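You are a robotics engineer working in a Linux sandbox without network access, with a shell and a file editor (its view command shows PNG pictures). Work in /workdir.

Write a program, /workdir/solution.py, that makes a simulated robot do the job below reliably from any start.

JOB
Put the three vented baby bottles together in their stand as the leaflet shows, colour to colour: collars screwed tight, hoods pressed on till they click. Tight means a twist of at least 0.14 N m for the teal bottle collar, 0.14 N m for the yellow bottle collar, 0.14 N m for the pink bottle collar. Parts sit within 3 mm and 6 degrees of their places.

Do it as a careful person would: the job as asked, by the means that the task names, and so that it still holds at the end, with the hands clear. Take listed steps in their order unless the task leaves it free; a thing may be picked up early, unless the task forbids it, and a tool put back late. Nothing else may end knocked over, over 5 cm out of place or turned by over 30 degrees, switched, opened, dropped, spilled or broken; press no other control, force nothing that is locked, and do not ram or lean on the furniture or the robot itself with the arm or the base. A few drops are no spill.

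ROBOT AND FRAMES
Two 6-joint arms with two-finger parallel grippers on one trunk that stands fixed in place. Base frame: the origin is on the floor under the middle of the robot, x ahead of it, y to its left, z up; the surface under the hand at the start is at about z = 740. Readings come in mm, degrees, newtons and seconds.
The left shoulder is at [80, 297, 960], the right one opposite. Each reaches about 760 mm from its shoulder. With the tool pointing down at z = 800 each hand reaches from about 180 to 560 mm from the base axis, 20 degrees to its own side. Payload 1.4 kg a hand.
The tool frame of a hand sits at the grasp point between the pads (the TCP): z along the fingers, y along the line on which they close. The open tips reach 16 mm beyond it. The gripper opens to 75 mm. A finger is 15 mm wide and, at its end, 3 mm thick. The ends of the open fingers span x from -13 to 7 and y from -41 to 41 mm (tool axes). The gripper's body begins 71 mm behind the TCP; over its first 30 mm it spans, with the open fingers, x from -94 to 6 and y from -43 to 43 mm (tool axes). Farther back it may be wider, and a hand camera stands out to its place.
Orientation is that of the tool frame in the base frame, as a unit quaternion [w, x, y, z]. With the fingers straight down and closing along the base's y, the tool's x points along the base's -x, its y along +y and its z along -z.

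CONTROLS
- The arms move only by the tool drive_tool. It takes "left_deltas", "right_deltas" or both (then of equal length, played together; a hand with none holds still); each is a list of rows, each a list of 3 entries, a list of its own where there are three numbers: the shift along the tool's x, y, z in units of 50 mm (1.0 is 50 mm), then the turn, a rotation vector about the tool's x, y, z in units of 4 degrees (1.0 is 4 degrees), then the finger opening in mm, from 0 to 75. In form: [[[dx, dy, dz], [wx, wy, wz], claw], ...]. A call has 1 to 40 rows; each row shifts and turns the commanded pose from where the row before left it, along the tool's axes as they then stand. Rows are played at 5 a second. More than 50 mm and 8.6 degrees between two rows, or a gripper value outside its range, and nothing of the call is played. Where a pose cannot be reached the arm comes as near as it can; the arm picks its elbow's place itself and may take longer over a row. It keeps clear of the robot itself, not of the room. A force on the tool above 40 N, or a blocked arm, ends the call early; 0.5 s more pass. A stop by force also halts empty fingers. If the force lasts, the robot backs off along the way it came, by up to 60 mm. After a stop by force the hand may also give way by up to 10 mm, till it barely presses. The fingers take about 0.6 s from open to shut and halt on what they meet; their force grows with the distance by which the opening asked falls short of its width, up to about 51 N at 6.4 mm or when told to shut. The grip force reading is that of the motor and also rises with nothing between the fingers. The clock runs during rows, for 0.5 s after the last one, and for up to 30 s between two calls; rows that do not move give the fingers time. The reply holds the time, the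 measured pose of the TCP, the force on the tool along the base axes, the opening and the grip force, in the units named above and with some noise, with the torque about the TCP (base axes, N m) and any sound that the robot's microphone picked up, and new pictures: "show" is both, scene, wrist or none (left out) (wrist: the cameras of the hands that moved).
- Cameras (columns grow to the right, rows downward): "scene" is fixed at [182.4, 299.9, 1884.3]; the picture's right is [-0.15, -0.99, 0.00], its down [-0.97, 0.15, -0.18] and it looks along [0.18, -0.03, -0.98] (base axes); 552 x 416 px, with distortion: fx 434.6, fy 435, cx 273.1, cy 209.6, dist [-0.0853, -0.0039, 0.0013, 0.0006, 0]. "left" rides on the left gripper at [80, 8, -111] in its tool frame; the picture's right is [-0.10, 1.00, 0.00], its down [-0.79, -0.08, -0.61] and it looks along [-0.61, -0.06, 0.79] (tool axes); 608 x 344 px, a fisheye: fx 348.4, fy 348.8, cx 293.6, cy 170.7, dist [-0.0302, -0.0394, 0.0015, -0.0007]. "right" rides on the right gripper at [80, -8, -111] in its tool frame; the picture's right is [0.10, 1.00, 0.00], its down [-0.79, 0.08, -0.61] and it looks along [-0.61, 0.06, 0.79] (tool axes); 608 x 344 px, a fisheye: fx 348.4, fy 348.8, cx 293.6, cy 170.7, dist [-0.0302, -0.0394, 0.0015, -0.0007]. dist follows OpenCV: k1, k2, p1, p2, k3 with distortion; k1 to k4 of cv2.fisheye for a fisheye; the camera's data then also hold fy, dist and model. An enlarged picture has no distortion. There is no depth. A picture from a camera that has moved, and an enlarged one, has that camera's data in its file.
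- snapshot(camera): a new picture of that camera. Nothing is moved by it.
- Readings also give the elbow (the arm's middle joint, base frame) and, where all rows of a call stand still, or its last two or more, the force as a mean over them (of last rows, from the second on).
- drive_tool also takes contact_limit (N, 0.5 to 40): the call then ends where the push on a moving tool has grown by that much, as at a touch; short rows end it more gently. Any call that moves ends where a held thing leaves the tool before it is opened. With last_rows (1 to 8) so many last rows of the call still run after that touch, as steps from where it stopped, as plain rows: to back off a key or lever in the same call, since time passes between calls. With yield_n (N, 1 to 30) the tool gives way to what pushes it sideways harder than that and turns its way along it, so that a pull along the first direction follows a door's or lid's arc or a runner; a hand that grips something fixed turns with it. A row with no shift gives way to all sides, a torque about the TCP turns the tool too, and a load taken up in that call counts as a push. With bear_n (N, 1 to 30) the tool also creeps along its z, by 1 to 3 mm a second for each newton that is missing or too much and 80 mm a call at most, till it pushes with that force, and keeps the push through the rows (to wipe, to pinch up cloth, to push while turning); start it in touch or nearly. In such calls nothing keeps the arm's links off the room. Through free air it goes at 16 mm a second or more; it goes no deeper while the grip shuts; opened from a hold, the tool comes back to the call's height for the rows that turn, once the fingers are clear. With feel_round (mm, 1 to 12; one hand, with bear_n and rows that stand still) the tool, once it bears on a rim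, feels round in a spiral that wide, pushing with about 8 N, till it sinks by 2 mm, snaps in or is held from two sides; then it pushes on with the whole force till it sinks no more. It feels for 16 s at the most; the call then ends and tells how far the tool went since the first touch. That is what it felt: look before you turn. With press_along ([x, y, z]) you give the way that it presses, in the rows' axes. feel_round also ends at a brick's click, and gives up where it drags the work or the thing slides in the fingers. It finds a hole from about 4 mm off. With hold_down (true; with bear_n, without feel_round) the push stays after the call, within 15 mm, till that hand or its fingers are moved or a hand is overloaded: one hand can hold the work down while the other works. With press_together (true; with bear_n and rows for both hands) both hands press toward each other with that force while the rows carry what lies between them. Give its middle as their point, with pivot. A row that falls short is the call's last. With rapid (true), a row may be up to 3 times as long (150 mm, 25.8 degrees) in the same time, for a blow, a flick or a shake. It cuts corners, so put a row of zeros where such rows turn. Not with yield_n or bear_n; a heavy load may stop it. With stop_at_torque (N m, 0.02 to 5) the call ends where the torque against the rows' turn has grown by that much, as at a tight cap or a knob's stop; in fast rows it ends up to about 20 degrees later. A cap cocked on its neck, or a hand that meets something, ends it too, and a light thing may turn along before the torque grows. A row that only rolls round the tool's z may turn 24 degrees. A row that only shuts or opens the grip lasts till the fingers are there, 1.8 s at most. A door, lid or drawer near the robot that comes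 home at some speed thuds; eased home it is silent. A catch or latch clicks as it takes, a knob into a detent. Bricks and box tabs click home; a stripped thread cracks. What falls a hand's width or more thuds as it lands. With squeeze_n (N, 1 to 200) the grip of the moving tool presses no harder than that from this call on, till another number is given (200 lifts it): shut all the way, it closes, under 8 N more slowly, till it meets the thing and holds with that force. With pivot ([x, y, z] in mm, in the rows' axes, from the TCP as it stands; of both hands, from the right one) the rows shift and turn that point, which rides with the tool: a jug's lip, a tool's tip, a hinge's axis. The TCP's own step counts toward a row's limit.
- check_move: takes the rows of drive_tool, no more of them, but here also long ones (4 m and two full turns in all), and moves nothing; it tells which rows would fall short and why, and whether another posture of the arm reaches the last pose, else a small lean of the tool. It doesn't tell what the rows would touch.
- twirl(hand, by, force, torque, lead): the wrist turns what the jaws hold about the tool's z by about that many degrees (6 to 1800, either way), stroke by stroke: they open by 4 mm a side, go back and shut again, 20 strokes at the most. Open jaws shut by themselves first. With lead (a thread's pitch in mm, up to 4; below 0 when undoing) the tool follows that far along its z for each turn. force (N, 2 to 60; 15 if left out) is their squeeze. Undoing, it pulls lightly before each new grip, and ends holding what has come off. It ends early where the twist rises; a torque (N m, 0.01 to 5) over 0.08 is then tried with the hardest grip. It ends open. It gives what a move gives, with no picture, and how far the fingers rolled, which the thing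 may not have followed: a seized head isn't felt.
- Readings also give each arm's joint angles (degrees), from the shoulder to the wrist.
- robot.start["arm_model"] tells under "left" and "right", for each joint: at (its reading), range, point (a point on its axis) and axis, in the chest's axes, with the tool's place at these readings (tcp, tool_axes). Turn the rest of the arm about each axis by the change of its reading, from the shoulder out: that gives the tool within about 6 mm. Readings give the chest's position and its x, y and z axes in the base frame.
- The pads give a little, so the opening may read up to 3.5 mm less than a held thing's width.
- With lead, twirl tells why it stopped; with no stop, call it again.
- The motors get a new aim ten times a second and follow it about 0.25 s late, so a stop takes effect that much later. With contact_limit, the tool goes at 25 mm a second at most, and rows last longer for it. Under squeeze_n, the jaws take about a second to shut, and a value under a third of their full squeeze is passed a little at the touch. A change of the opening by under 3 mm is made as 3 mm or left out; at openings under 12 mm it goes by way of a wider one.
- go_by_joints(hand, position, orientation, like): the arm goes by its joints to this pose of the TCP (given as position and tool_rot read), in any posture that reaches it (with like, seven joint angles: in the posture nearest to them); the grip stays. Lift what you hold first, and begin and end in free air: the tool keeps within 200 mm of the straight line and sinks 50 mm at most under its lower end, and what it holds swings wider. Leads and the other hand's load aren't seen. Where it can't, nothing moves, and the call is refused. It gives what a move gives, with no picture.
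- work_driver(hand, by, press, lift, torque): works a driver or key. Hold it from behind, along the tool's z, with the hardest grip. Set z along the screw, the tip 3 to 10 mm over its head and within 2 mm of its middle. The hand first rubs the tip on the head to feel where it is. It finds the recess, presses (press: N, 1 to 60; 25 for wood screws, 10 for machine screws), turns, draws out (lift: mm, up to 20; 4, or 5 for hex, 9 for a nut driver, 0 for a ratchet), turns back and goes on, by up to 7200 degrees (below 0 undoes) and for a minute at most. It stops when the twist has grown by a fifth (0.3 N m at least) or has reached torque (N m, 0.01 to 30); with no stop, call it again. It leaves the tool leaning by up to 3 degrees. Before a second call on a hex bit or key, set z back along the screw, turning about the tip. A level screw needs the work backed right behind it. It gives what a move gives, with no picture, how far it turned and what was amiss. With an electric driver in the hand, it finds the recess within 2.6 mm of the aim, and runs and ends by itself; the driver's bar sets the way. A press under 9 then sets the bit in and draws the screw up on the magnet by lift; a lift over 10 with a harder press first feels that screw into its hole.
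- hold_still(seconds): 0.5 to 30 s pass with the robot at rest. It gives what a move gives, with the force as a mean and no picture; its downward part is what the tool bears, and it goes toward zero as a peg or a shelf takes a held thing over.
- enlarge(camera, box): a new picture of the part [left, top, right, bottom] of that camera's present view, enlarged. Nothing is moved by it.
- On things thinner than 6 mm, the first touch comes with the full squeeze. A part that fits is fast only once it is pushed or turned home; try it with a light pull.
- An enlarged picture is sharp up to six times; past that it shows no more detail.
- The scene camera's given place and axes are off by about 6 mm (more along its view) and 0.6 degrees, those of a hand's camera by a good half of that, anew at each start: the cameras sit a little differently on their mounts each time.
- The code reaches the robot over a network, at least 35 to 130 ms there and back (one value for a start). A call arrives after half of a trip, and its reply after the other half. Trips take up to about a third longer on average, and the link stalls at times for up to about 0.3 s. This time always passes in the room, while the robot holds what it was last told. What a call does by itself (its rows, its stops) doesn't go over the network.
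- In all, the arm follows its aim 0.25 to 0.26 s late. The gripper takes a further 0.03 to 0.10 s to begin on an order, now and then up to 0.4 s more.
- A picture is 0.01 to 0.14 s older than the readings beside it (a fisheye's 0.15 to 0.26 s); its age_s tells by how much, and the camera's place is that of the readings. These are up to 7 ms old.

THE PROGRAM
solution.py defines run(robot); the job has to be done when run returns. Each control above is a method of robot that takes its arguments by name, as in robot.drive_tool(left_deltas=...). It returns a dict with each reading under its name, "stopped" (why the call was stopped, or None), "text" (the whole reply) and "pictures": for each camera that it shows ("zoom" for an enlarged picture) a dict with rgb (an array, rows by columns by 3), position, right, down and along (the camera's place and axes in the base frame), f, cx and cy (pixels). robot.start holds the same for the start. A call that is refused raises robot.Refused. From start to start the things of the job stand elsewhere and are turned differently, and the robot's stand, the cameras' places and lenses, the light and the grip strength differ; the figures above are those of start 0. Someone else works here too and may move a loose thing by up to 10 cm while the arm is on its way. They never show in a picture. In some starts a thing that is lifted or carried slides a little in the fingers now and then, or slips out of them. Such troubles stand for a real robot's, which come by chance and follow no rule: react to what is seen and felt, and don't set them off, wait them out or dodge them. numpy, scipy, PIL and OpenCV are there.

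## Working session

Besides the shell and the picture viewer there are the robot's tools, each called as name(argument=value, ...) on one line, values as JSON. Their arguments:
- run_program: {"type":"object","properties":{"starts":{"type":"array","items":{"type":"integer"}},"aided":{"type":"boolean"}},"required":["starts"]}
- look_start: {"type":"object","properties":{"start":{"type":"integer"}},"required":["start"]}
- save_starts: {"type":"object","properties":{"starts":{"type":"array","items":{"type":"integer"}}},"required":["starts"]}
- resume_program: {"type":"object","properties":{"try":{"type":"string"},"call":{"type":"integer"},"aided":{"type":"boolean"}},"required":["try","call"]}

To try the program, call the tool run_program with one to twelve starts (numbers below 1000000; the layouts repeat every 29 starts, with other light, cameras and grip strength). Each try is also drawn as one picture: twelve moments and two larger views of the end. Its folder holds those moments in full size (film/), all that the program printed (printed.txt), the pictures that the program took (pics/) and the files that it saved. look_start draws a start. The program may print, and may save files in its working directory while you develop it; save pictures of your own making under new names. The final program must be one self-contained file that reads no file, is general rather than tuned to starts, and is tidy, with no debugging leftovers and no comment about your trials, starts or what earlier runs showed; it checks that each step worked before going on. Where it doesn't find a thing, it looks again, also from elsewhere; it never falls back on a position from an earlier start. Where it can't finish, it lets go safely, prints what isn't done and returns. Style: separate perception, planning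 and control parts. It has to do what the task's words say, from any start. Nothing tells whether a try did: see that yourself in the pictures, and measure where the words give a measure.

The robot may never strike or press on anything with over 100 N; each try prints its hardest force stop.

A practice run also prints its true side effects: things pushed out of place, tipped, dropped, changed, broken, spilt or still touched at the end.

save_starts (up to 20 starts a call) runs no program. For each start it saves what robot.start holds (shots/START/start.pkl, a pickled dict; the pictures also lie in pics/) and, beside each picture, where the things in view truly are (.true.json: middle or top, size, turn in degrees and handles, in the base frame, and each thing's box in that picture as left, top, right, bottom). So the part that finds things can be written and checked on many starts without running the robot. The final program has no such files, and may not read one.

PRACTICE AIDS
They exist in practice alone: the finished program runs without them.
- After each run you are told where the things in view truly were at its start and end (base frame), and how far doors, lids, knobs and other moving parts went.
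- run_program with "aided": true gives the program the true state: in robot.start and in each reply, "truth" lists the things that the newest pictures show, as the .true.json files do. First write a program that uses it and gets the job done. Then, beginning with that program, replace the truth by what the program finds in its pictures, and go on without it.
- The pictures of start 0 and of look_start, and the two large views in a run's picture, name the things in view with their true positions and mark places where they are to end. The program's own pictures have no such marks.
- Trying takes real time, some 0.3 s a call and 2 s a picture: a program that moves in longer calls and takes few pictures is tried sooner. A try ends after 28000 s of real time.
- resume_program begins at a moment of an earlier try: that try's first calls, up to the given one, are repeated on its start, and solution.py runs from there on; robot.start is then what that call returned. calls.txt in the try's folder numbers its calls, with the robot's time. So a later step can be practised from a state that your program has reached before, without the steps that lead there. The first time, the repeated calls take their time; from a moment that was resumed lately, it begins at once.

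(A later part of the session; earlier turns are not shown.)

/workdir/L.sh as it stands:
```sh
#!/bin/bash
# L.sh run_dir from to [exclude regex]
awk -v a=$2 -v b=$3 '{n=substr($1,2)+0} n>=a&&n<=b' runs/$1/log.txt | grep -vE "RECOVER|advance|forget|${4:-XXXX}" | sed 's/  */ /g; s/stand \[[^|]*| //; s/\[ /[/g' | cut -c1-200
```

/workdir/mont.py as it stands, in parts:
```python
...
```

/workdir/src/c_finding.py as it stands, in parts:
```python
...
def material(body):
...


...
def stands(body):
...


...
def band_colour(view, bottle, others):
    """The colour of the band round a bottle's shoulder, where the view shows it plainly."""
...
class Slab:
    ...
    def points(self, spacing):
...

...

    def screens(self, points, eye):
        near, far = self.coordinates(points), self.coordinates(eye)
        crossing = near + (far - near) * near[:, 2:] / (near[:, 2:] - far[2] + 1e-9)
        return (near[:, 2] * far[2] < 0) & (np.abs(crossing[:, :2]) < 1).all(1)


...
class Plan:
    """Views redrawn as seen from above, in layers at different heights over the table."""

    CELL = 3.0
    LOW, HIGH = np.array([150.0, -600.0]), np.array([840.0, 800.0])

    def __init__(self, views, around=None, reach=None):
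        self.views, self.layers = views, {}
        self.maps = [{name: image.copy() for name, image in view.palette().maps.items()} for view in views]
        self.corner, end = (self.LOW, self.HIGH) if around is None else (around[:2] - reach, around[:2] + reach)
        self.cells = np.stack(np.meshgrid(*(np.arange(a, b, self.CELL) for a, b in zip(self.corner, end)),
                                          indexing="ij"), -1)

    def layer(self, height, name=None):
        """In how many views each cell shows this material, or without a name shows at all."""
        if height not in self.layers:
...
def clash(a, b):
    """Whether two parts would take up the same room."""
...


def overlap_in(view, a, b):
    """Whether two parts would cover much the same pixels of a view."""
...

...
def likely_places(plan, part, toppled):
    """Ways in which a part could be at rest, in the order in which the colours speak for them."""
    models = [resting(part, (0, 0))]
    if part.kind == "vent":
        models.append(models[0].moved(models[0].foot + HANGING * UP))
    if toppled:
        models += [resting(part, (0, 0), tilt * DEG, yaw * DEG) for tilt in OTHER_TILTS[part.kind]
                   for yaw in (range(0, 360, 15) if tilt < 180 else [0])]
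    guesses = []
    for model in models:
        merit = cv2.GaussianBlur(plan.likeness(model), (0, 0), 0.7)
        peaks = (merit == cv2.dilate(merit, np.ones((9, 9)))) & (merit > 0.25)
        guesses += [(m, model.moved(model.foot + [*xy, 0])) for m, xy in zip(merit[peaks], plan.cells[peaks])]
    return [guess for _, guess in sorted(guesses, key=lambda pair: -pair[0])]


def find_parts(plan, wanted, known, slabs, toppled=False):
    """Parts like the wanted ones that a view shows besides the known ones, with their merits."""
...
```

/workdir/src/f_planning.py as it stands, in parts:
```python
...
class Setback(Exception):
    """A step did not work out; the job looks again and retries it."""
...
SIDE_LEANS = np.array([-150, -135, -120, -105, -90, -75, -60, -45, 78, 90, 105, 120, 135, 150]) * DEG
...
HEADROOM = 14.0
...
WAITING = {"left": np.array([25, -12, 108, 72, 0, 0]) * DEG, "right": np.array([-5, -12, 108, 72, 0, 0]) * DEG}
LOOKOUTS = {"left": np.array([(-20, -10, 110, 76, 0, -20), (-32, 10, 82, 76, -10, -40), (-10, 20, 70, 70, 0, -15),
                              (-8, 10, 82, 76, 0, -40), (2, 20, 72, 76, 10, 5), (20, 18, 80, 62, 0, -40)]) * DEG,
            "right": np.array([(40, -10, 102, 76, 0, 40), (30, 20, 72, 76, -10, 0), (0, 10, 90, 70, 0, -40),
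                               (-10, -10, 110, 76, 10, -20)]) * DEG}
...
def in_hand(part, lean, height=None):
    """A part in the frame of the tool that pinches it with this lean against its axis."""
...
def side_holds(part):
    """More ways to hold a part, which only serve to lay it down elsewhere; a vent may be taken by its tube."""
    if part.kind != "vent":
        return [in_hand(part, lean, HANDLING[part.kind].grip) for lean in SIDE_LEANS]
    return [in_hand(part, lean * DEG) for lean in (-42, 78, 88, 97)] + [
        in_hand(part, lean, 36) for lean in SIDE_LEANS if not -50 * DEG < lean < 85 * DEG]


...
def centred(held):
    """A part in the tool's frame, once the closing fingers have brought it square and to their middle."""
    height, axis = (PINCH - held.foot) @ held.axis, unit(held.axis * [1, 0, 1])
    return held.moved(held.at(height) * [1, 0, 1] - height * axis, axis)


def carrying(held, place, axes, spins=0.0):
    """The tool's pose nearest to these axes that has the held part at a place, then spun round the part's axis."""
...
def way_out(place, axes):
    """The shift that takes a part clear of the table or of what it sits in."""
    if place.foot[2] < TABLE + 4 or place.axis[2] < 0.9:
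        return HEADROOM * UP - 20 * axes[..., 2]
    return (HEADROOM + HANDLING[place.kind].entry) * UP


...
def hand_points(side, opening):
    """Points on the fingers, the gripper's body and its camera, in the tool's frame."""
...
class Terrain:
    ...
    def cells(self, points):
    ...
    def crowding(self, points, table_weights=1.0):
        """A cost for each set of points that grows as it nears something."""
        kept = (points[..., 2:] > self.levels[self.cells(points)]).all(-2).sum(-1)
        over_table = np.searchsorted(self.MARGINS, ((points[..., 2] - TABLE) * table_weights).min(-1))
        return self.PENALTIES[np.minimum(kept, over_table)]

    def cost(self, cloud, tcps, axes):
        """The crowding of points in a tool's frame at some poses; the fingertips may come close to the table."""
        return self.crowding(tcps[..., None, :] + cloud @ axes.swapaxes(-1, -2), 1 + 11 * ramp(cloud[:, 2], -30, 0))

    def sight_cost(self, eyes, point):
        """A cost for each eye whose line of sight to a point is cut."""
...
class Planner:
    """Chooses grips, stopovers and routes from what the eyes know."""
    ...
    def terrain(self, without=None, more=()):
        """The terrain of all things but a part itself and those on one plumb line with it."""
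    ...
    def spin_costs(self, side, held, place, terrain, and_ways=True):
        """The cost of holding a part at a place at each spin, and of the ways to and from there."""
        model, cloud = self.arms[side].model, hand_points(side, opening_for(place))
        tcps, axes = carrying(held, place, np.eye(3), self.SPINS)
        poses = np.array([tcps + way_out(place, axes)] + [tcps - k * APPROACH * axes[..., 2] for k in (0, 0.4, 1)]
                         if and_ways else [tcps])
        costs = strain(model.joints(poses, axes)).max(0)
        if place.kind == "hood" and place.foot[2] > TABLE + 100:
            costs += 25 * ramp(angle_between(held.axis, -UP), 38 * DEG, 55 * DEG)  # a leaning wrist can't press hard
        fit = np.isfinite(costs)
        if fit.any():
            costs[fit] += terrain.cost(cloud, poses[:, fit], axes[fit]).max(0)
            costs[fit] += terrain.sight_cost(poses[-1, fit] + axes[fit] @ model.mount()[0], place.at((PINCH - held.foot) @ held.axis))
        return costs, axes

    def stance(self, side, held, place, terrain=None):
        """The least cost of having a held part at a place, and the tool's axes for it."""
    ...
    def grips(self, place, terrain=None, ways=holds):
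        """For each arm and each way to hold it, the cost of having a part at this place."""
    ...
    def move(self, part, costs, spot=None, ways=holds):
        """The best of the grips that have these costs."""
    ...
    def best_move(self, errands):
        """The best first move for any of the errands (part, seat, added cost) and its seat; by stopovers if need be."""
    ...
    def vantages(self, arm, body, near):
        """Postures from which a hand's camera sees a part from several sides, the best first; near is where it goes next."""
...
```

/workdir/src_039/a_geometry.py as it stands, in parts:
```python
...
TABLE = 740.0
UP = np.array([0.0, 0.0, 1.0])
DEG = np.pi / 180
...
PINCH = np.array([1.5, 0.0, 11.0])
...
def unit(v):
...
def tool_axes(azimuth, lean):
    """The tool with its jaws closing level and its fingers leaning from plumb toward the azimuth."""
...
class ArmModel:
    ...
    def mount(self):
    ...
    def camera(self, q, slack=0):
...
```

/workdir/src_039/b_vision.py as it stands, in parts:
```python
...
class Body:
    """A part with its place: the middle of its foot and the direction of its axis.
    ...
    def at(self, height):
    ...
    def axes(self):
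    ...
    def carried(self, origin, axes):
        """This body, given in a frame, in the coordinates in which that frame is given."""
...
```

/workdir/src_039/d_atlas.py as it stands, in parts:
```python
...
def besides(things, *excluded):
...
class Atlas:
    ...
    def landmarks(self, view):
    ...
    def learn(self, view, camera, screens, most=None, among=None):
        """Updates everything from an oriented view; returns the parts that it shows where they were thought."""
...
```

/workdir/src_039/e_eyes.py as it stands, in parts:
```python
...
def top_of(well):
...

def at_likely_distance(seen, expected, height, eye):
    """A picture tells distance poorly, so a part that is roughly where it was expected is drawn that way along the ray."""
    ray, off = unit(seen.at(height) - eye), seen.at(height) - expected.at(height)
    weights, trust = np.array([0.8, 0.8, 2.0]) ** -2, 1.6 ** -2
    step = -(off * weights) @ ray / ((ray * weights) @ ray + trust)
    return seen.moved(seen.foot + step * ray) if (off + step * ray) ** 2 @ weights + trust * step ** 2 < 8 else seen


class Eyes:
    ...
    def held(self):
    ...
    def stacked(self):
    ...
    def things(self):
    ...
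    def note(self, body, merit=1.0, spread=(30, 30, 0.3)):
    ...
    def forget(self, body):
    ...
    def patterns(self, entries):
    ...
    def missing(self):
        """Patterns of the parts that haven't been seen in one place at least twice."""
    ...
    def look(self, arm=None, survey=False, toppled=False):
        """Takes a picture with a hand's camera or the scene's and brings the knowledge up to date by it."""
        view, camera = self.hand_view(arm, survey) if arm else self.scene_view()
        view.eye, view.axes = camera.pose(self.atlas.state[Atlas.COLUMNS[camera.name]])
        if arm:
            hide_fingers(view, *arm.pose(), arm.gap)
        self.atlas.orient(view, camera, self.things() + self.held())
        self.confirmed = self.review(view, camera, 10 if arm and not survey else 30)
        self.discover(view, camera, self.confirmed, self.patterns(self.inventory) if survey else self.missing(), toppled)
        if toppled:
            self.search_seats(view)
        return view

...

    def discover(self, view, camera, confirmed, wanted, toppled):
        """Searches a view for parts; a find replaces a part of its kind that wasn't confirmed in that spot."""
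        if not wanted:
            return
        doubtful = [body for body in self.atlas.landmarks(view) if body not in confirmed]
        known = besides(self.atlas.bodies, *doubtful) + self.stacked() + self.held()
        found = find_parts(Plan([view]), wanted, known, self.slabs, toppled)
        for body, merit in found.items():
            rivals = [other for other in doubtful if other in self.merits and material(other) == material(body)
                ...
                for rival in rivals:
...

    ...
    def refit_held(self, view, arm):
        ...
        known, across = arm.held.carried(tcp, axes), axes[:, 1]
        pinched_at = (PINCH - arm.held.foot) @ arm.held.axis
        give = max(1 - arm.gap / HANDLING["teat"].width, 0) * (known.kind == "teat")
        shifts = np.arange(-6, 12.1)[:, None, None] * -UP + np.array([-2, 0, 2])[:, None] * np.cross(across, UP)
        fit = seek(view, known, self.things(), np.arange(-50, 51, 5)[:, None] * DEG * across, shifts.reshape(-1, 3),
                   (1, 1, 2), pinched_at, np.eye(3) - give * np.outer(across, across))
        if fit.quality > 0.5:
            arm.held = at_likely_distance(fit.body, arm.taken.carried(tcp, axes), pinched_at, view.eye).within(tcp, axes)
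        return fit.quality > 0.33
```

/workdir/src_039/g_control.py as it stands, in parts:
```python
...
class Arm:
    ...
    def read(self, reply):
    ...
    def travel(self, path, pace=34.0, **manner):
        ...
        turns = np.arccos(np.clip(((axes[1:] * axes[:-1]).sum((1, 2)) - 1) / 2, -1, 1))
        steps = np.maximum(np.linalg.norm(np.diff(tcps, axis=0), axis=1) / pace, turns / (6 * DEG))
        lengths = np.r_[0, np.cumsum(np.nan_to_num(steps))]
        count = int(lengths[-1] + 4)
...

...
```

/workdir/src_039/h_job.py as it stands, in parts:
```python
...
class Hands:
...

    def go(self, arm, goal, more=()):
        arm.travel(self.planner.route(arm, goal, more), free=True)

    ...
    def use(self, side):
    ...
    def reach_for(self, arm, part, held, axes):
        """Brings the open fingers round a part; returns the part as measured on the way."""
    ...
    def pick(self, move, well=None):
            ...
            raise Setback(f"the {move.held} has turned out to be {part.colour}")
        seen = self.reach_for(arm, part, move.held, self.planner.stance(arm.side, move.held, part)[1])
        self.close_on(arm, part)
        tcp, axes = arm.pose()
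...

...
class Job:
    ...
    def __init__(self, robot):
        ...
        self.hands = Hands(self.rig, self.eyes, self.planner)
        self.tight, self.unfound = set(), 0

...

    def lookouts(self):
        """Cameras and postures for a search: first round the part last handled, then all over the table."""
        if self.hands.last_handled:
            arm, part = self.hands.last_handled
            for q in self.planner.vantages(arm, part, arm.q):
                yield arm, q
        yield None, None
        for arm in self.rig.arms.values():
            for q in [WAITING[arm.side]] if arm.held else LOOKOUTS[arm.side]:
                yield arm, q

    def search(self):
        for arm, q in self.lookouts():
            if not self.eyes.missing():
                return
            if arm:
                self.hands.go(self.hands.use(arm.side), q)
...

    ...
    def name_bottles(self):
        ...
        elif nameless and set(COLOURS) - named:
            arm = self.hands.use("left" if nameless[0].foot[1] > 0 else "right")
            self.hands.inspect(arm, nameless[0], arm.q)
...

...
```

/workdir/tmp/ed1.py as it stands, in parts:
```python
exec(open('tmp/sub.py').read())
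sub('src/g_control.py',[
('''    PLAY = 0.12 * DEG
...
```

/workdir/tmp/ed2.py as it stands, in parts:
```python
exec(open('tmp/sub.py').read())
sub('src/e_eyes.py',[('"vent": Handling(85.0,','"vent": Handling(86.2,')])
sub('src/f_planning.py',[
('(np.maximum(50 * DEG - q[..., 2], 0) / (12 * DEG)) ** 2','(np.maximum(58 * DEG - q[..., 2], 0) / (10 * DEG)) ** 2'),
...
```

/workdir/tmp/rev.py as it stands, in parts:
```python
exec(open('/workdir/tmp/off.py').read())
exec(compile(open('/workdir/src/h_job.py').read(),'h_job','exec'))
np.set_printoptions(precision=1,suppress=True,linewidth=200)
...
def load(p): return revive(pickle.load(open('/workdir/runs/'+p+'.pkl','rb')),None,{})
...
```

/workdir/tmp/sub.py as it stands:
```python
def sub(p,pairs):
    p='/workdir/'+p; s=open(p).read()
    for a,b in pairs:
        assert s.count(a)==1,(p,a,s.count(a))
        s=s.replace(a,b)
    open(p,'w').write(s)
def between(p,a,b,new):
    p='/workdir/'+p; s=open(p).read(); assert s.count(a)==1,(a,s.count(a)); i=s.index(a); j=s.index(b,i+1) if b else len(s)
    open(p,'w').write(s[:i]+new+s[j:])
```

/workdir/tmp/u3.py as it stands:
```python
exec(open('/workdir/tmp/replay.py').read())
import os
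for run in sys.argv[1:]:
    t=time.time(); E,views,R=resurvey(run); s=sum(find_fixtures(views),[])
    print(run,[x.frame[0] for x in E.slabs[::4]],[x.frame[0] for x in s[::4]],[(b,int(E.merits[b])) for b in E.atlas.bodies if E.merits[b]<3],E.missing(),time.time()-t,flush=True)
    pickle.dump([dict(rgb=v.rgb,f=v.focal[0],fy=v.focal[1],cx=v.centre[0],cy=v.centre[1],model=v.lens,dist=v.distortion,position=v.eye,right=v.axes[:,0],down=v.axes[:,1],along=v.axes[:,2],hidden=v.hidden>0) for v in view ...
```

```bash
cd /workdir && cat > tmp/e1.py <<'EOF'
exec(open('tmp/sub.py').read())
between('src/e_eyes.py','    def discover(self','    def screens(self','''    def discover(self, view, camera, wanted, toppled):
        """Searches a view for parts; a find takes the place of a like part that wasn't confirmed in that spot."""
        doubtful = besides(self.atlas.landmarks(view), *self.confirmed)
        known = besides(self.atlas.bodies, *doubtful) + self.stacked() + self.held()
        found, new = find_parts(Plan([view]), wanted, known, self.slabs, toppled), []
        for body, merit in found.items():
            rivals = [other for other in doubtful if other in self.merits and material(other) == material(body)
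                      and overlap_in(view, body, other)]
            if any(self.merits[rival] > 2.5 for rival in rivals) or any(
                    clash(body, other) for other in besides(self.atlas.bodies, *rivals)):
                continue
            if body.kind == "bottle":
                body.colour = band_colour(view, body, known + besides(found, body))
            for rival in rivals:
                self.forget(rival)
                if rival.kind == body.kind and body.colour in (None, rival.colour):
                    rival.foot, rival.axis, body = body.foot, body.axis, rival
            self.note(body, merit, (30, 30, 0.3 if stands(body) else 2))
            new.append(body)
        self.confirmed += self.atlas.learn(view, camera, self.things() + self.held(), among=new)

''')
sub('src/e_eyes.py',[('''        self.discover(view, camera, self.confirmed, self.patterns(self.inventory) if survey else self.missing(), toppled)
''','''        wanted = self.patterns(self.inventory) if survey else self.missing()
        if wanted:
            self.discover(view, camera, wanted, toppled)
''')])
sub('src/c_finding.py',[('''    LOW, HIGH = np.array([150.0, -600.0]), np.array([840.0, 800.0])

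    def __init__(self, views, around=None, reach=None):
''','''    LOW, HIGH, BORDER = np.array([135.0, -600.0]), np.array([850.0, 800.0]), 30

    def __init__(self, views):
'''),('''        self.corner, end = (self.LOW, self.HIGH) if around is None else (around[:2] - reach, around[:2] + reach)
        self.cells = np.stack(np.meshgrid(*(np.arange(a, b, self.CELL) for a, b in zip(self.corner, end)),
                                          indexing="ij"), -1)
''','''        steps = (np.arange(low, high, self.CELL) for low, high in zip(self.LOW, self.HIGH))
        self.cells = np.stack(np.meshgrid(*steps, indexing="ij"), -1)
        self.inner = ((self.cells > self.LOW + self.BORDER) & (self.cells < self.HIGH - self.BORDER)).all(-1)
'''),('& (merit > 0.25)','& (merit > 0.25) & plan.inner')])
sub('src/g_control.py',[('''        steps = np.maximum(np.linalg.norm(np.diff(tcps, axis=0), axis=1) / pace, turns / (6 * DEG))
''','''        steps = np.max([np.linalg.norm(np.diff(tcps, axis=0), axis=1) / pace, turns / (6 * DEG),
                        np.abs(np.diff(path[:, 1:4], axis=0)).max(1) / (5 * DEG)], axis=0)
''')])
sub('src/f_planning.py',[('''        in_hand(part, lean, 36) for lean in SIDE_LEANS if not -50 * DEG < lean < 85 * DEG]''',
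'''        in_hand(part, lean, height) for lean in SIDE_LEANS if not -50 * DEG < lean < 85 * DEG for height in (40, 24)]'''),
('''    """The shift that takes a part clear of the table or of what it sits in."""
    if place.foot[2] < TABLE + 4 or place.axis[2] < 0.9:
''','''    """The shift that takes a part clear of the table, of what it sits in or of what it lies under."""
    if place.kind == "vent" and abs(place.axis[2]) < 0.9:
        return HEADROOM * UP - axes[..., 2] * [90, 90, 8]
    if place.foot[2] < TABLE + 4 or place.axis[2] < 0.9:
'''),
('''            costs[fit] += terrain.sight_cost(poses[-1, fit] + axes[fit] @ model.mount()[0], place.at((PINCH - held.foot) @ held.axis))
''','''            costs[fit] += terrain.sight_cost(poses[-1, fit] + axes[fit] @ model.mount()[0], place.at(pinched_at(held)))
            if abs(place.axis[2]) < 0.9:
                costs[fit] += terrain.cost(held.points(8), poses[0, fit], axes[fit])
'''),
('''    height, axis = (PINCH - held.foot) @ held.axis, unit(held.axis * [1, 0, 1])''','''    height, axis = pinched_at(held), unit(held.axis * [1, 0, 1])''')])
sub('src/e_eyes.py',[('''def at_likely_distance(''','''def pinched_at(held):
    """The height at which a part, given in the tool's frame, is between the fingertips."""
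    return (PINCH - held.foot) @ held.axis


def at_likely_distance('''),
('''        pinched_at = (PINCH - arm.held.foot) @ arm.held.axis
''','''        pivot = pinched_at(arm.held)
'''),('(1, 1, 2), pinched_at, np.eye','(1, 1, 2), pivot, np.eye'),('arm.taken.carried(tcp, axes), pinched_at, view.eye)','arm.taken.carried(tcp, axes), pivot, view.eye)')])
sub('src/h_job.py',[('''        seen = self.reach_for(arm, part, move.held, self.planner.stance(arm.side, move.held, part)[1])
''','''        cost, axes = self.planner.stance(arm.side, move.held, part)
        if cost > min(move.cost + Planner.DIRECT, Planner.HOPELESS):
            raise Setback(f"the {part} needs another grip")
        seen = self.reach_for(arm, part, move.held, axes)
'''),
('self.tight, self.unfound = set(), 0','self.tight, self.unfound, self.searches = set(), 0, 0')])
between('src/h_job.py','    def lookouts(self','    def search(self','''    def lookouts(self):
        """Cameras and postures for a search: round the part last handled or the stand, then all over the table."""
        spots = [self.hands.last_handled] if self.hands.last_handled else []
        if any(part.kind == "well" for part in self.eyes.missing()):
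            spots += [(self.hands.nearest(well), well) for well in self.eyes.known("well")[:2]]
        for arm, part in spots:
            for q in self.planner.vantages(arm, part, arm.q):
                yield arm, q
        yield None, None
        self.searches += 1
        aside = np.array([-8, 0, 0, 0, 0, 50]) * DEG * np.sin(2.0 * self.searches)
        for arm in self.rig.arms.values():
            for q in [WAITING[arm.side]] if arm.held else LOOKOUTS[arm.side] + aside:
                yield arm, q

''')
sub('src/h_job.py',[('''    def go(self, arm, goal, more=()):''','''    def nearest(self, part):
        return self.arms["left" if part.foot[1] > 0 else "right"]

    def go(self, arm, goal, more=()):'''),('''self.hands.use("left" if nameless[0].foot[1] > 0 else "right")''','''self.hands.use(self.hands.nearest(nameless[0]).side)''')])
EOF
python3 tmp/e1.py; cat > tmp/u1.py <<'EOF'
exec(open('/workdir/tmp/rev.py').read())
J=load('039_start10/'+sys.argv[1]); P=J.planner; E=J.eyes
print([(b.foot,b.axis,E.merits[b]) for b in E.known('vent')], E.slabs[0].frame)
t=E.known('vent')[0]
print(P.grips(t,None,side_holds).round()); print([(round(np.arctan2(-h.axis[0],-h.axis[2])/DEG),round(pinched_at(h))) for h in side_holds(t)])
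w=[w for w in E.known('well') if top_of(w)=='bottle'][0]
t0=time.time(); m,s=P.best_move([(t,Body('vent',None,w.at(44)),0)]); print(m.cost,m.side,np.arctan2(-m.held.axis[0],-m.held.axis[2])/DEG,pinched_at(m.held),m.spot and (m.spot.foot,m.spot.axis),time.time()-t0)
c,ax=P.stance(m.side,m.held,t); print(c,ax[:,2],way_out(t,ax))
for q in P.vantages(P.arms['left'],t,P.arms['left'].q): print(q/DEG,P.arms['left'].model.camera(q)[0])
EOF
ls runs/039_start10/ck* | head -12 | tr '\n' ' '; ./L.sh 039_start10 170 206 | head -20
```

```text
runs/039_start10/ck0026.pkl runs/039_start10/ck0075.pkl runs/039_start10/ck0099.pkl runs/039_start10/ck0124.pkl runs/039_start10/ck0151.pkl runs/039_start10/ck0184.pkl runs/039_start10/ck0186.pkl runs/039_start10/ck0205.pkl runs/039_start10/ck0222.pkl runs/039_start10/ck0241.pkl runs/039_start10/ck0249.pkl runs/039_start10/ck0266.pkl #170 357s sight vent lean 39 est [0.5 0.1 13.5] tilt [0.7 -0.1] ERR [-0.7 -0.2 0. ] truetilt 1 q83
#177 374s settle x7 step mm [-0.5 11.8 -0.1]
#178 374s sight vent lean 39 est [2.1 1.1 14.8] tilt [0.3 -0.4] ERR [-0.9 0.2 0.3] truetilt 1 q84
#179 377s settle x1 step mm [0.7 11.4 0.2]
#181 379s sight vent lean 38 est [-1. -0.8 0.6] tilt [0.8 -0. ] ERR [-1.7 0.2 0.1] truetilt 0 q91
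#181 379s lowered True F [-3.3 1.6 1. ]
#184 385s onseat vent q0.87 n69 d [-0.4 -0. 0. ] ax [-0.4 0.1] 
#184 385s truth: bottle [485 170 802] t0 z748.0 | tube [485 170 827] t0 z784.0
#184 385s >>> Trying again: no vent is to be seen.
#186 388s SEARCH [vent]
#188 390s note vent@[524.1 429.1 742.2] ax[55.3 -5.9 13.9] (0.811721920967102,)
#188 390s onseat vent q0.56 n55 d [-0.3 0.4 -0.5] ax [3.4 -1.6] FAILED
#190 397s onseat vent q0.52 n53 d [0.8 -0.1 -1. ] ax [1.8 -4.1] FAILED
#192 405s onseat vent q0.47 n58 d [3.1 0.5 -4.7] ax [3.5 -0.4] FAILED
#197 412s onseat vent q0.54 n26 d [2.6 -2.2 -5.3] ax [-7.5 -1.1] FAILED
#199 418s onseat vent q0.00 n0 d [0. 0. 0.] ax [0. 0.] FAILED
#201 424s FORGOT vent@[523.5 428.9 742.1] ax[55.3 -5.9 13.9] in discover merit 0.8
#201 424s note vent@[523. 431.7 740.4] ax[54.2 -9.1 16.4] (0.6976743936538696,)
#201 424s onseat vent q0.00 n0 d [0. 0. 0.] ax [0. 0.] FAILED
#203 429s searched; missing []
```

```bash
cd /workdir && python3 tmp/u1.py ck0205; python3 mont.py tmp/a.png 2 1.4 runs/039_start10/v0188.jpg runs/039_start10/v0201.jpg runs/039_start10/v0203.jpg
```

```text
[] [[591.  411.  822. ]
 [ 24.8   3.3   0. ]
 [-11.6  88.2   0. ]]Traceback (most recent call last):
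  File "/workdir/tmp/u1.py", line 4, in <module>
    t=E.known('vent')[0]
      ~~~~~~~~~~~~~~~^^^
IndexError: list index out of range
```

```bash
cd /workdir && sed -i "s/^print(\[(b.foot/E.note(Body('vent',None,[524.1,429.1,742.2],unit(np.array([55.3,-5.9,13.9]))),2); print([(b.foot/" tmp/u1.py; python3 tmp/u1.py ck0205
```

```text
[(array([524.1, 429.1, 742.2]), array([ 1. , -0.1,  0.2]), 2)] [[591.  411.  822. ]
 [ 24.8   3.3   0. ]
 [-11.6  88.2   0. ]]
[[ inf  inf 610. 605.  inf  inf  inf  inf  inf  inf  inf  inf  inf  inf  inf  inf  inf  inf 600. 600. 307. 307. 300. 300. 300. 300. 307. 307.]
 [ inf  inf  inf  inf  inf  inf  inf  inf  inf  inf  inf  inf  inf  inf  inf  inf  inf  inf  inf  inf  inf  inf  inf  inf  inf  inf  inf  inf]]
[(-42, 88), (78, 88), (88, 88), (97, 88), (-150, 40), (-150, 24), (-135, 40), (-135, 24), (-120, 40), (-120, 24), (-105, 40), (-105, 24), (-90, 40), (-90, 24), (-75, 40), (-75, 24), (-60, 40), (-60, 24), (90, 40), (90, 24), (105, 40), (105, 24), (120, 40), (120, 24), (135, 40), (135, 24), (150, 40), (150, 24)]
332.89439668136805 left 119.99999999999999 39.99999999999999 (array([290. ,  82.5, 743.8]), array([-0. , -1. ,  0.2])) 10.081817865371704
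300.34480327625954 [ 0.7  0.2 -0.7] [-63.8 -14.8  19.5]
[11.1 30.5 79.4 50.4 -1.9 -1.1] [ 383.5  376.  1002.9]
[ 47.6  16.3 112.6  34.3  41.2  69.9] [252.3 589.7 908.2]
[-13.3  25.4 108.1  21.3 -41.5 -57.5] [405.5 185.6 878. ]
```

View /workdir/tmp/a.png

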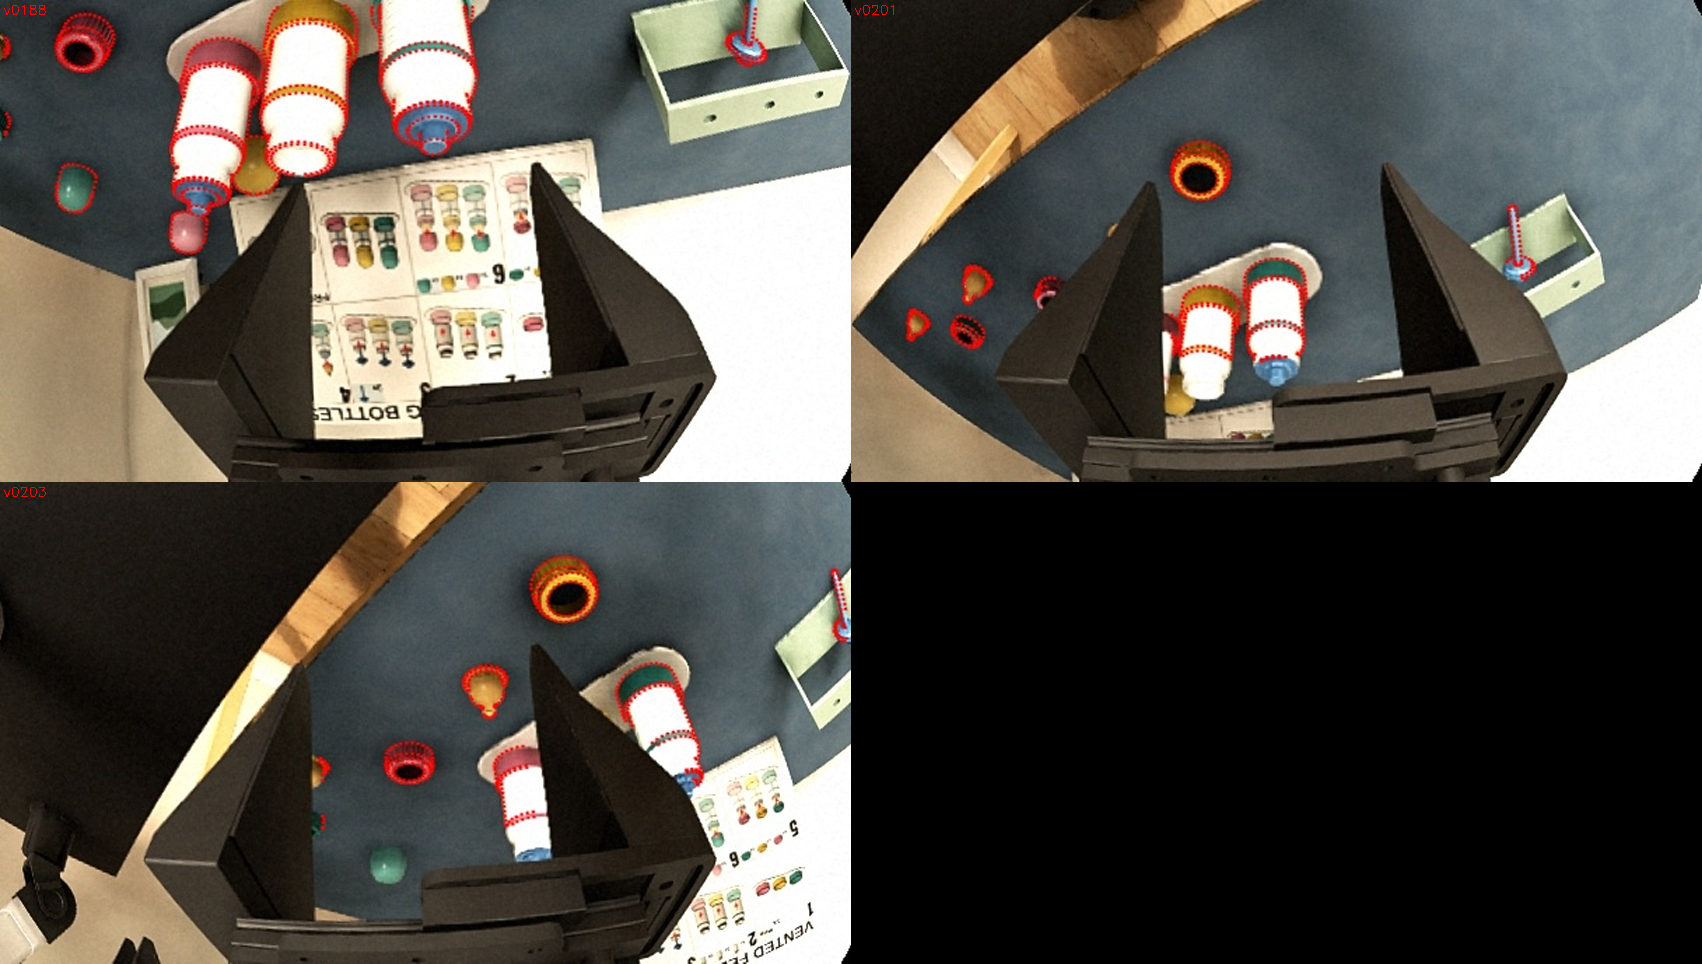

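```bash
cd /workdir && cat >> tmp/u1.py <<'EOF'
T=P.terrain(t)
for lean in (120,135):
  for h in (18,24,30):
    held=in_hand(t,lean*DEG,h); tcp,ax=carrying(held,t,tool_axes(0,45*DEG)); cl=hand_points('left',32); pts=tcp+cl@ax.T
    kept=(pts[:,2:]>T.levels[T.cells(pts)]).sum(-1); k=kept.argmin()
    hp=tcp+way_out(t,ax)+held.points(8)@ax.T
    print(lean,h,'minz',pts[:,2].min(),'kept',kept.min(),pts[k],cl[k],'out',T.crowding(hp),hp[:,0].max())
EOF
sed -i '/best_move/d;/^c,ax=/d;/vantages/d' tmp/u1.py; python3 tmp/u1.py ck0205 | tail -6
```

```text
120 18 minz 738.6631515406286 kept 2 [547.5 410.6 746.6] [ -4.3 -16.   16. ] out 0.8 547.1877189205435
120 24 minz 740.1180242657076 kept 0 [548.4 442.8 741. ] [ 7. 16. 16.] out 0.8 547.1877189205436
120 30 minz 741.5728969907866 kept 0 [561.  440.7 773.3] [-19.4  16.   -1.3] out 0.8 547.1877189205436
135 18 minz 729.2834261277104 kept 2 [548.9 442.6 746.7] [-1.4 16.  16. ] out 0.25 532.7828209246316
135 24 minz 730.7382988525372 kept 0 [548.2 443.5 742.3] [ 7.  16.8 13.3] out 0.25 532.7828209246316
135 30 minz 732.1931715773641 kept 0 [552.9 410.  742. ] [  7. -16.  16.] out 0.25 532.7828209246316
```

```bash
cd /workdir && cat > tmp/e1.py <<'EOF'
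exec(open('tmp/sub.py').read())
sub('src/f_planning.py',[('for height in (40, 24)]','for height in (36, 17)]'),
('((points[..., 2] - TABLE) * table_weights).min(-1))','((points[..., 2] - TABLE + 3) * table_weights - 3).min(-1))'),
('the fingertips may come close to the table.','the fingertips may brush the table.')])
EOF
python3 tmp/e1.py; cat > tmp/u1.py <<'EOF'
exec(open('/workdir/tmp/rev.py').read())
for foot,ax in (([524.1,429.1,742.2],[55.3,-5.9,13.9]),([523,431.7,740.4],[54.2,-9.1,16.4]),([522,428,743.8],[54.2,-7,16.4])):
  J=load('039_start10/ck0205'); P=J.planner; E=J.eyes
  E.note(Body('vent',None,foot,unit(np.array(ax))),2); t=E.known('vent')[0]
  print(P.grips(t,None,side_holds).round()[0,18:])
  w=[w for w in E.known('well') if top_of(w)=='bottle'][0]
  for k in range(4):
    t0=time.time(); m,s=P.best_move([(t,Body('vent',None,w.at(44)),0)]); print(m.cost,m.side,np.arctan2(-m.held.axis[0],-m.held.axis[2])/DEG,pinched_at(m.held),m.spot and (m.spot.foot,m.spot.axis),time.time()-t0)
    if not m.spot or m.cost>200: break
    E.forget(t); t=m.spot; E.note(t,3)
EOF
python3 tmp/u1.py
```

```text
[600. 600. 307. 307. 300.  16. 300. 300. 307. 307.]
49.176948454430914 left 119.99999999999999 16.999999999999996 (array([290. ,  82.5, 743.8]), array([-0. , -1. ,  0.2])) 8.16141128540039
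5.212556029371607 left 64.0 88.39999389648439 None 0.304995059967041
[600. 600. 301. 301. 300.  51. 300. 301. 307. 308.]
83.3797511876509 left 119.99999999999999 16.999999999999996 (array([290. ,  82.5, 743.8]), array([-0. , -1. ,  0.2])) 7.926098108291626
5.212556029371607 left 64.0 88.39999389648439 None 0.3047220706939697
[600. 600. 301.  18. 300.   6. 300. 301. 308. 309.]
39.19567360594231 left 119.99999999999999 16.999999999999996 (array([290. ,  82.5, 743.8]), array([-0. , -1. ,  0.2])) 7.791889190673828
5.212556029371607 left 64.0 88.39999389648439 None 0.2909669876098633
```

```bash
cd /workdir && ./L.sh 039_start6 160 203 | cut -c1-150; python3 tmp/stats.py 039 | tail -30
```

```text
#161 326s gap 12.9 crept [0.3 -0.6 -0. ]
#162 328s INSERT left yellow well@[331.8 49.1 739.9]
#166 338s held q [89] d [-1.8 -0.3 -0.8] ang 1.2 
#166 338s sight vent lean 14 est [3.9 -0.6 88.8] tilt [-1.7 0.3] ERR [-1.7 -0.1 2.3] truetilt 1 q89
#168 342s sight vent lean 15 est [1.6 1. 13.7] tilt [1.2 -0.4] ERR [-2.5 0.5 2.2] truetilt 1 q92
#169 345s settle x1 step mm [-0.6 11.5 0.6]
#170 345s sight vent lean 15 est [2.6 0.4 13.8] tilt [1.1 -0.4] ERR [-2.8 -0.1 2.3] truetilt 1 q92
#171 348s settle x1 step mm [0.6 10.9 0.2]
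#173 351s held q [50 47 49 57 48] d [-2.4 -0.6 -0.5] ang 3.4 
#173 351s locate yellow bottle q0.63 n120 d [0.7 -1.8 0.9] 
#173 351s sight vent lean 12 est [0.9 -0.9 5.9] tilt [-0.5 0.7] ERR [-8. 0.8 3.4] truetilt 11 q57
#173 351s lowered False F [-1. 1.7 3. ]
#175 354s held q [92] d [-6.6 -0.6 1.2] ang 9.8 
#175 354s sight vent lean 3 est [3.2 -0.6 12.2] tilt [-9.6 0.3] ERR [-1.8 0.1 2. ] truetilt 10 q93
#177 359s settle x2 step mm [0.3 8.4 0.1]
#178 359s sight vent lean 3 est [1.6 0.6 12.1] tilt [-10.1 0.4] ERR [-1.9 -0.2 2. ] truetilt 10 q96
#179 362s settle x1 step mm [0.4 9.2 -0.5]
#181 364s sight vent lean 4 est [-0.4 -0.6 4.6] tilt [-6.8 0.2] ERR [-2.4 0. 2.3] truetilt 7 q94
#181 364s lowered False F [-2. 4.2 2.4]
#183 367s held q [89] d [1.2 1.2 3.2] ang 1.7 
#183 367s sight vent lean 4 est [-1.6 0.5 8.8] tilt [0.9 -1.3] ERR [-2.7 0.3 3.3] truetilt 2 q89
#189 382s settle x6 step mm [-0.6 6. 0.1]
#190 382s sight vent lean 4 est [3.3 -0.4 8.2] tilt [-0.3 -1.3] ERR [-2.3 0.3 2.7] truetilt 1 q92
#192 388s settle x2 step mm [-0.4 5. -0.3]
#194 390s held q [87] d [-5.8 -0.9 -0.3] ang 7.6 
#194 390s sight vent lean 4 est [1.1 -0.3 4.8] tilt [-6.3 -0.2] ERR [-4. 0.6 1.5] truetilt 9 q87
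#194 390s lowered False F [-2.5 2.4 4.2]
#196 393s held q [80] d [-1.7 -0.1 0.4] ang 2.5 
#196 393s sight vent lean 6 est [3.7 1.3 13.2] tilt [-3. -0.1] ERR [-0.7 -0.1 2.8] truetilt 4 q80
#198 398s settle x2 step mm [-0.6 11.9 -0.2]
#199 398s sight vent lean 6 est [0.9 -0.4 14. ] tilt [-2.7 -0.1] ERR [-0.7 -0.3 2.5] truetilt 3 q82
#201 401s sight vent lean 6 est [-1.8 -0.3 1.8] tilt [-0.9 -0.4] ERR [0. -0.2 2.3] truetilt 0 q79
#201 401s lowered True F [-1.8 1. 2.9]
bottle 21 ok 1.00 mean [-0.3 -0.2  0.5] std [0.6 0.6 0.5] fails []
vent 19 ok 0.95 mean [-0.5  0.   0.4] std [0.7 0.5 1.4] fails [[0.9, -0.9, 5.9, 12.0]]
teat 14 ok 0.86 mean [ 0.2 -0.   2.1] std [0.6 0.5 1.3] fails [[1.6, -0.6, 3.2, 22.0], [0.5, -1.3, 3.2, 42.0]]
collar 12 ok 0.92 mean [-0.   0.   0.2] std [0.5 0.3 1.9] fails [[0.1, -0.3, 6.5, 54.0]]
capped 12 ok 1.00 mean [-1.3  0.1  0.1] std [0.8 0.8 0.6] fails []
hood 12 ok 0.92 mean [-0.2  0.  -0.3] std [0.8 0.3 1.3] fails [[-1.2, -0.3, -1.2, 38.0]]
settle calls [(1, 109), (2, 58), (3, 20), (4, 23), (5, 6), (6, 5), (7, 4), (8, 8)]
```

```bash
cd /workdir && sed -i '/pickle.dump/d' tmp/u3.py && (python3 tmp/u3.py 039_start5 039_start6 > tmp/u3a.txt 2>&1 &) ; python3 tmp/u3.py 039_start18 038_start1; sleep 3; cat tmp/u3a.txt; cat dev.sh; cat exp/options.py; ./dev.sh; python3 -m pyflakes solution.py 2>/dev/null | head
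```

```text
039_start18 [array([609., 474., 822.]), array([803.4, 263.6, 870. ])] [array([612., 465., 822.]), array([800.7, 263.7, 870. ])] [(pink well, 1)] [] 36.00966787338257
038_start1 [array([459., 378., 822.]), array([659.9, 138.1, 870. ])] [array([459., 372., 822.]), array([659.9, 135.1, 870. ])] [(teat, 1)] [] 32.047508001327515
039_start5 [array([507., 426., 822.]), array([656.9, 159.1, 870. ])] [array([504., 423., 822.]), array([653.9, 156.1, 870. ])] [(vent, 2), (teal bottle, 1)] [] 31.812690496444702
039_start6 [array([522., 429., 822.]), array([724.9, 150.5, 870. ])] [array([516., 429., 822.]), array([721.9, 150.5, 870. ])] [] [] 30.933138847351074
#!/bin/bash
cd /workdir && ./mk.sh src/[a-z]_*.py exp/trace.py
built 2325
```

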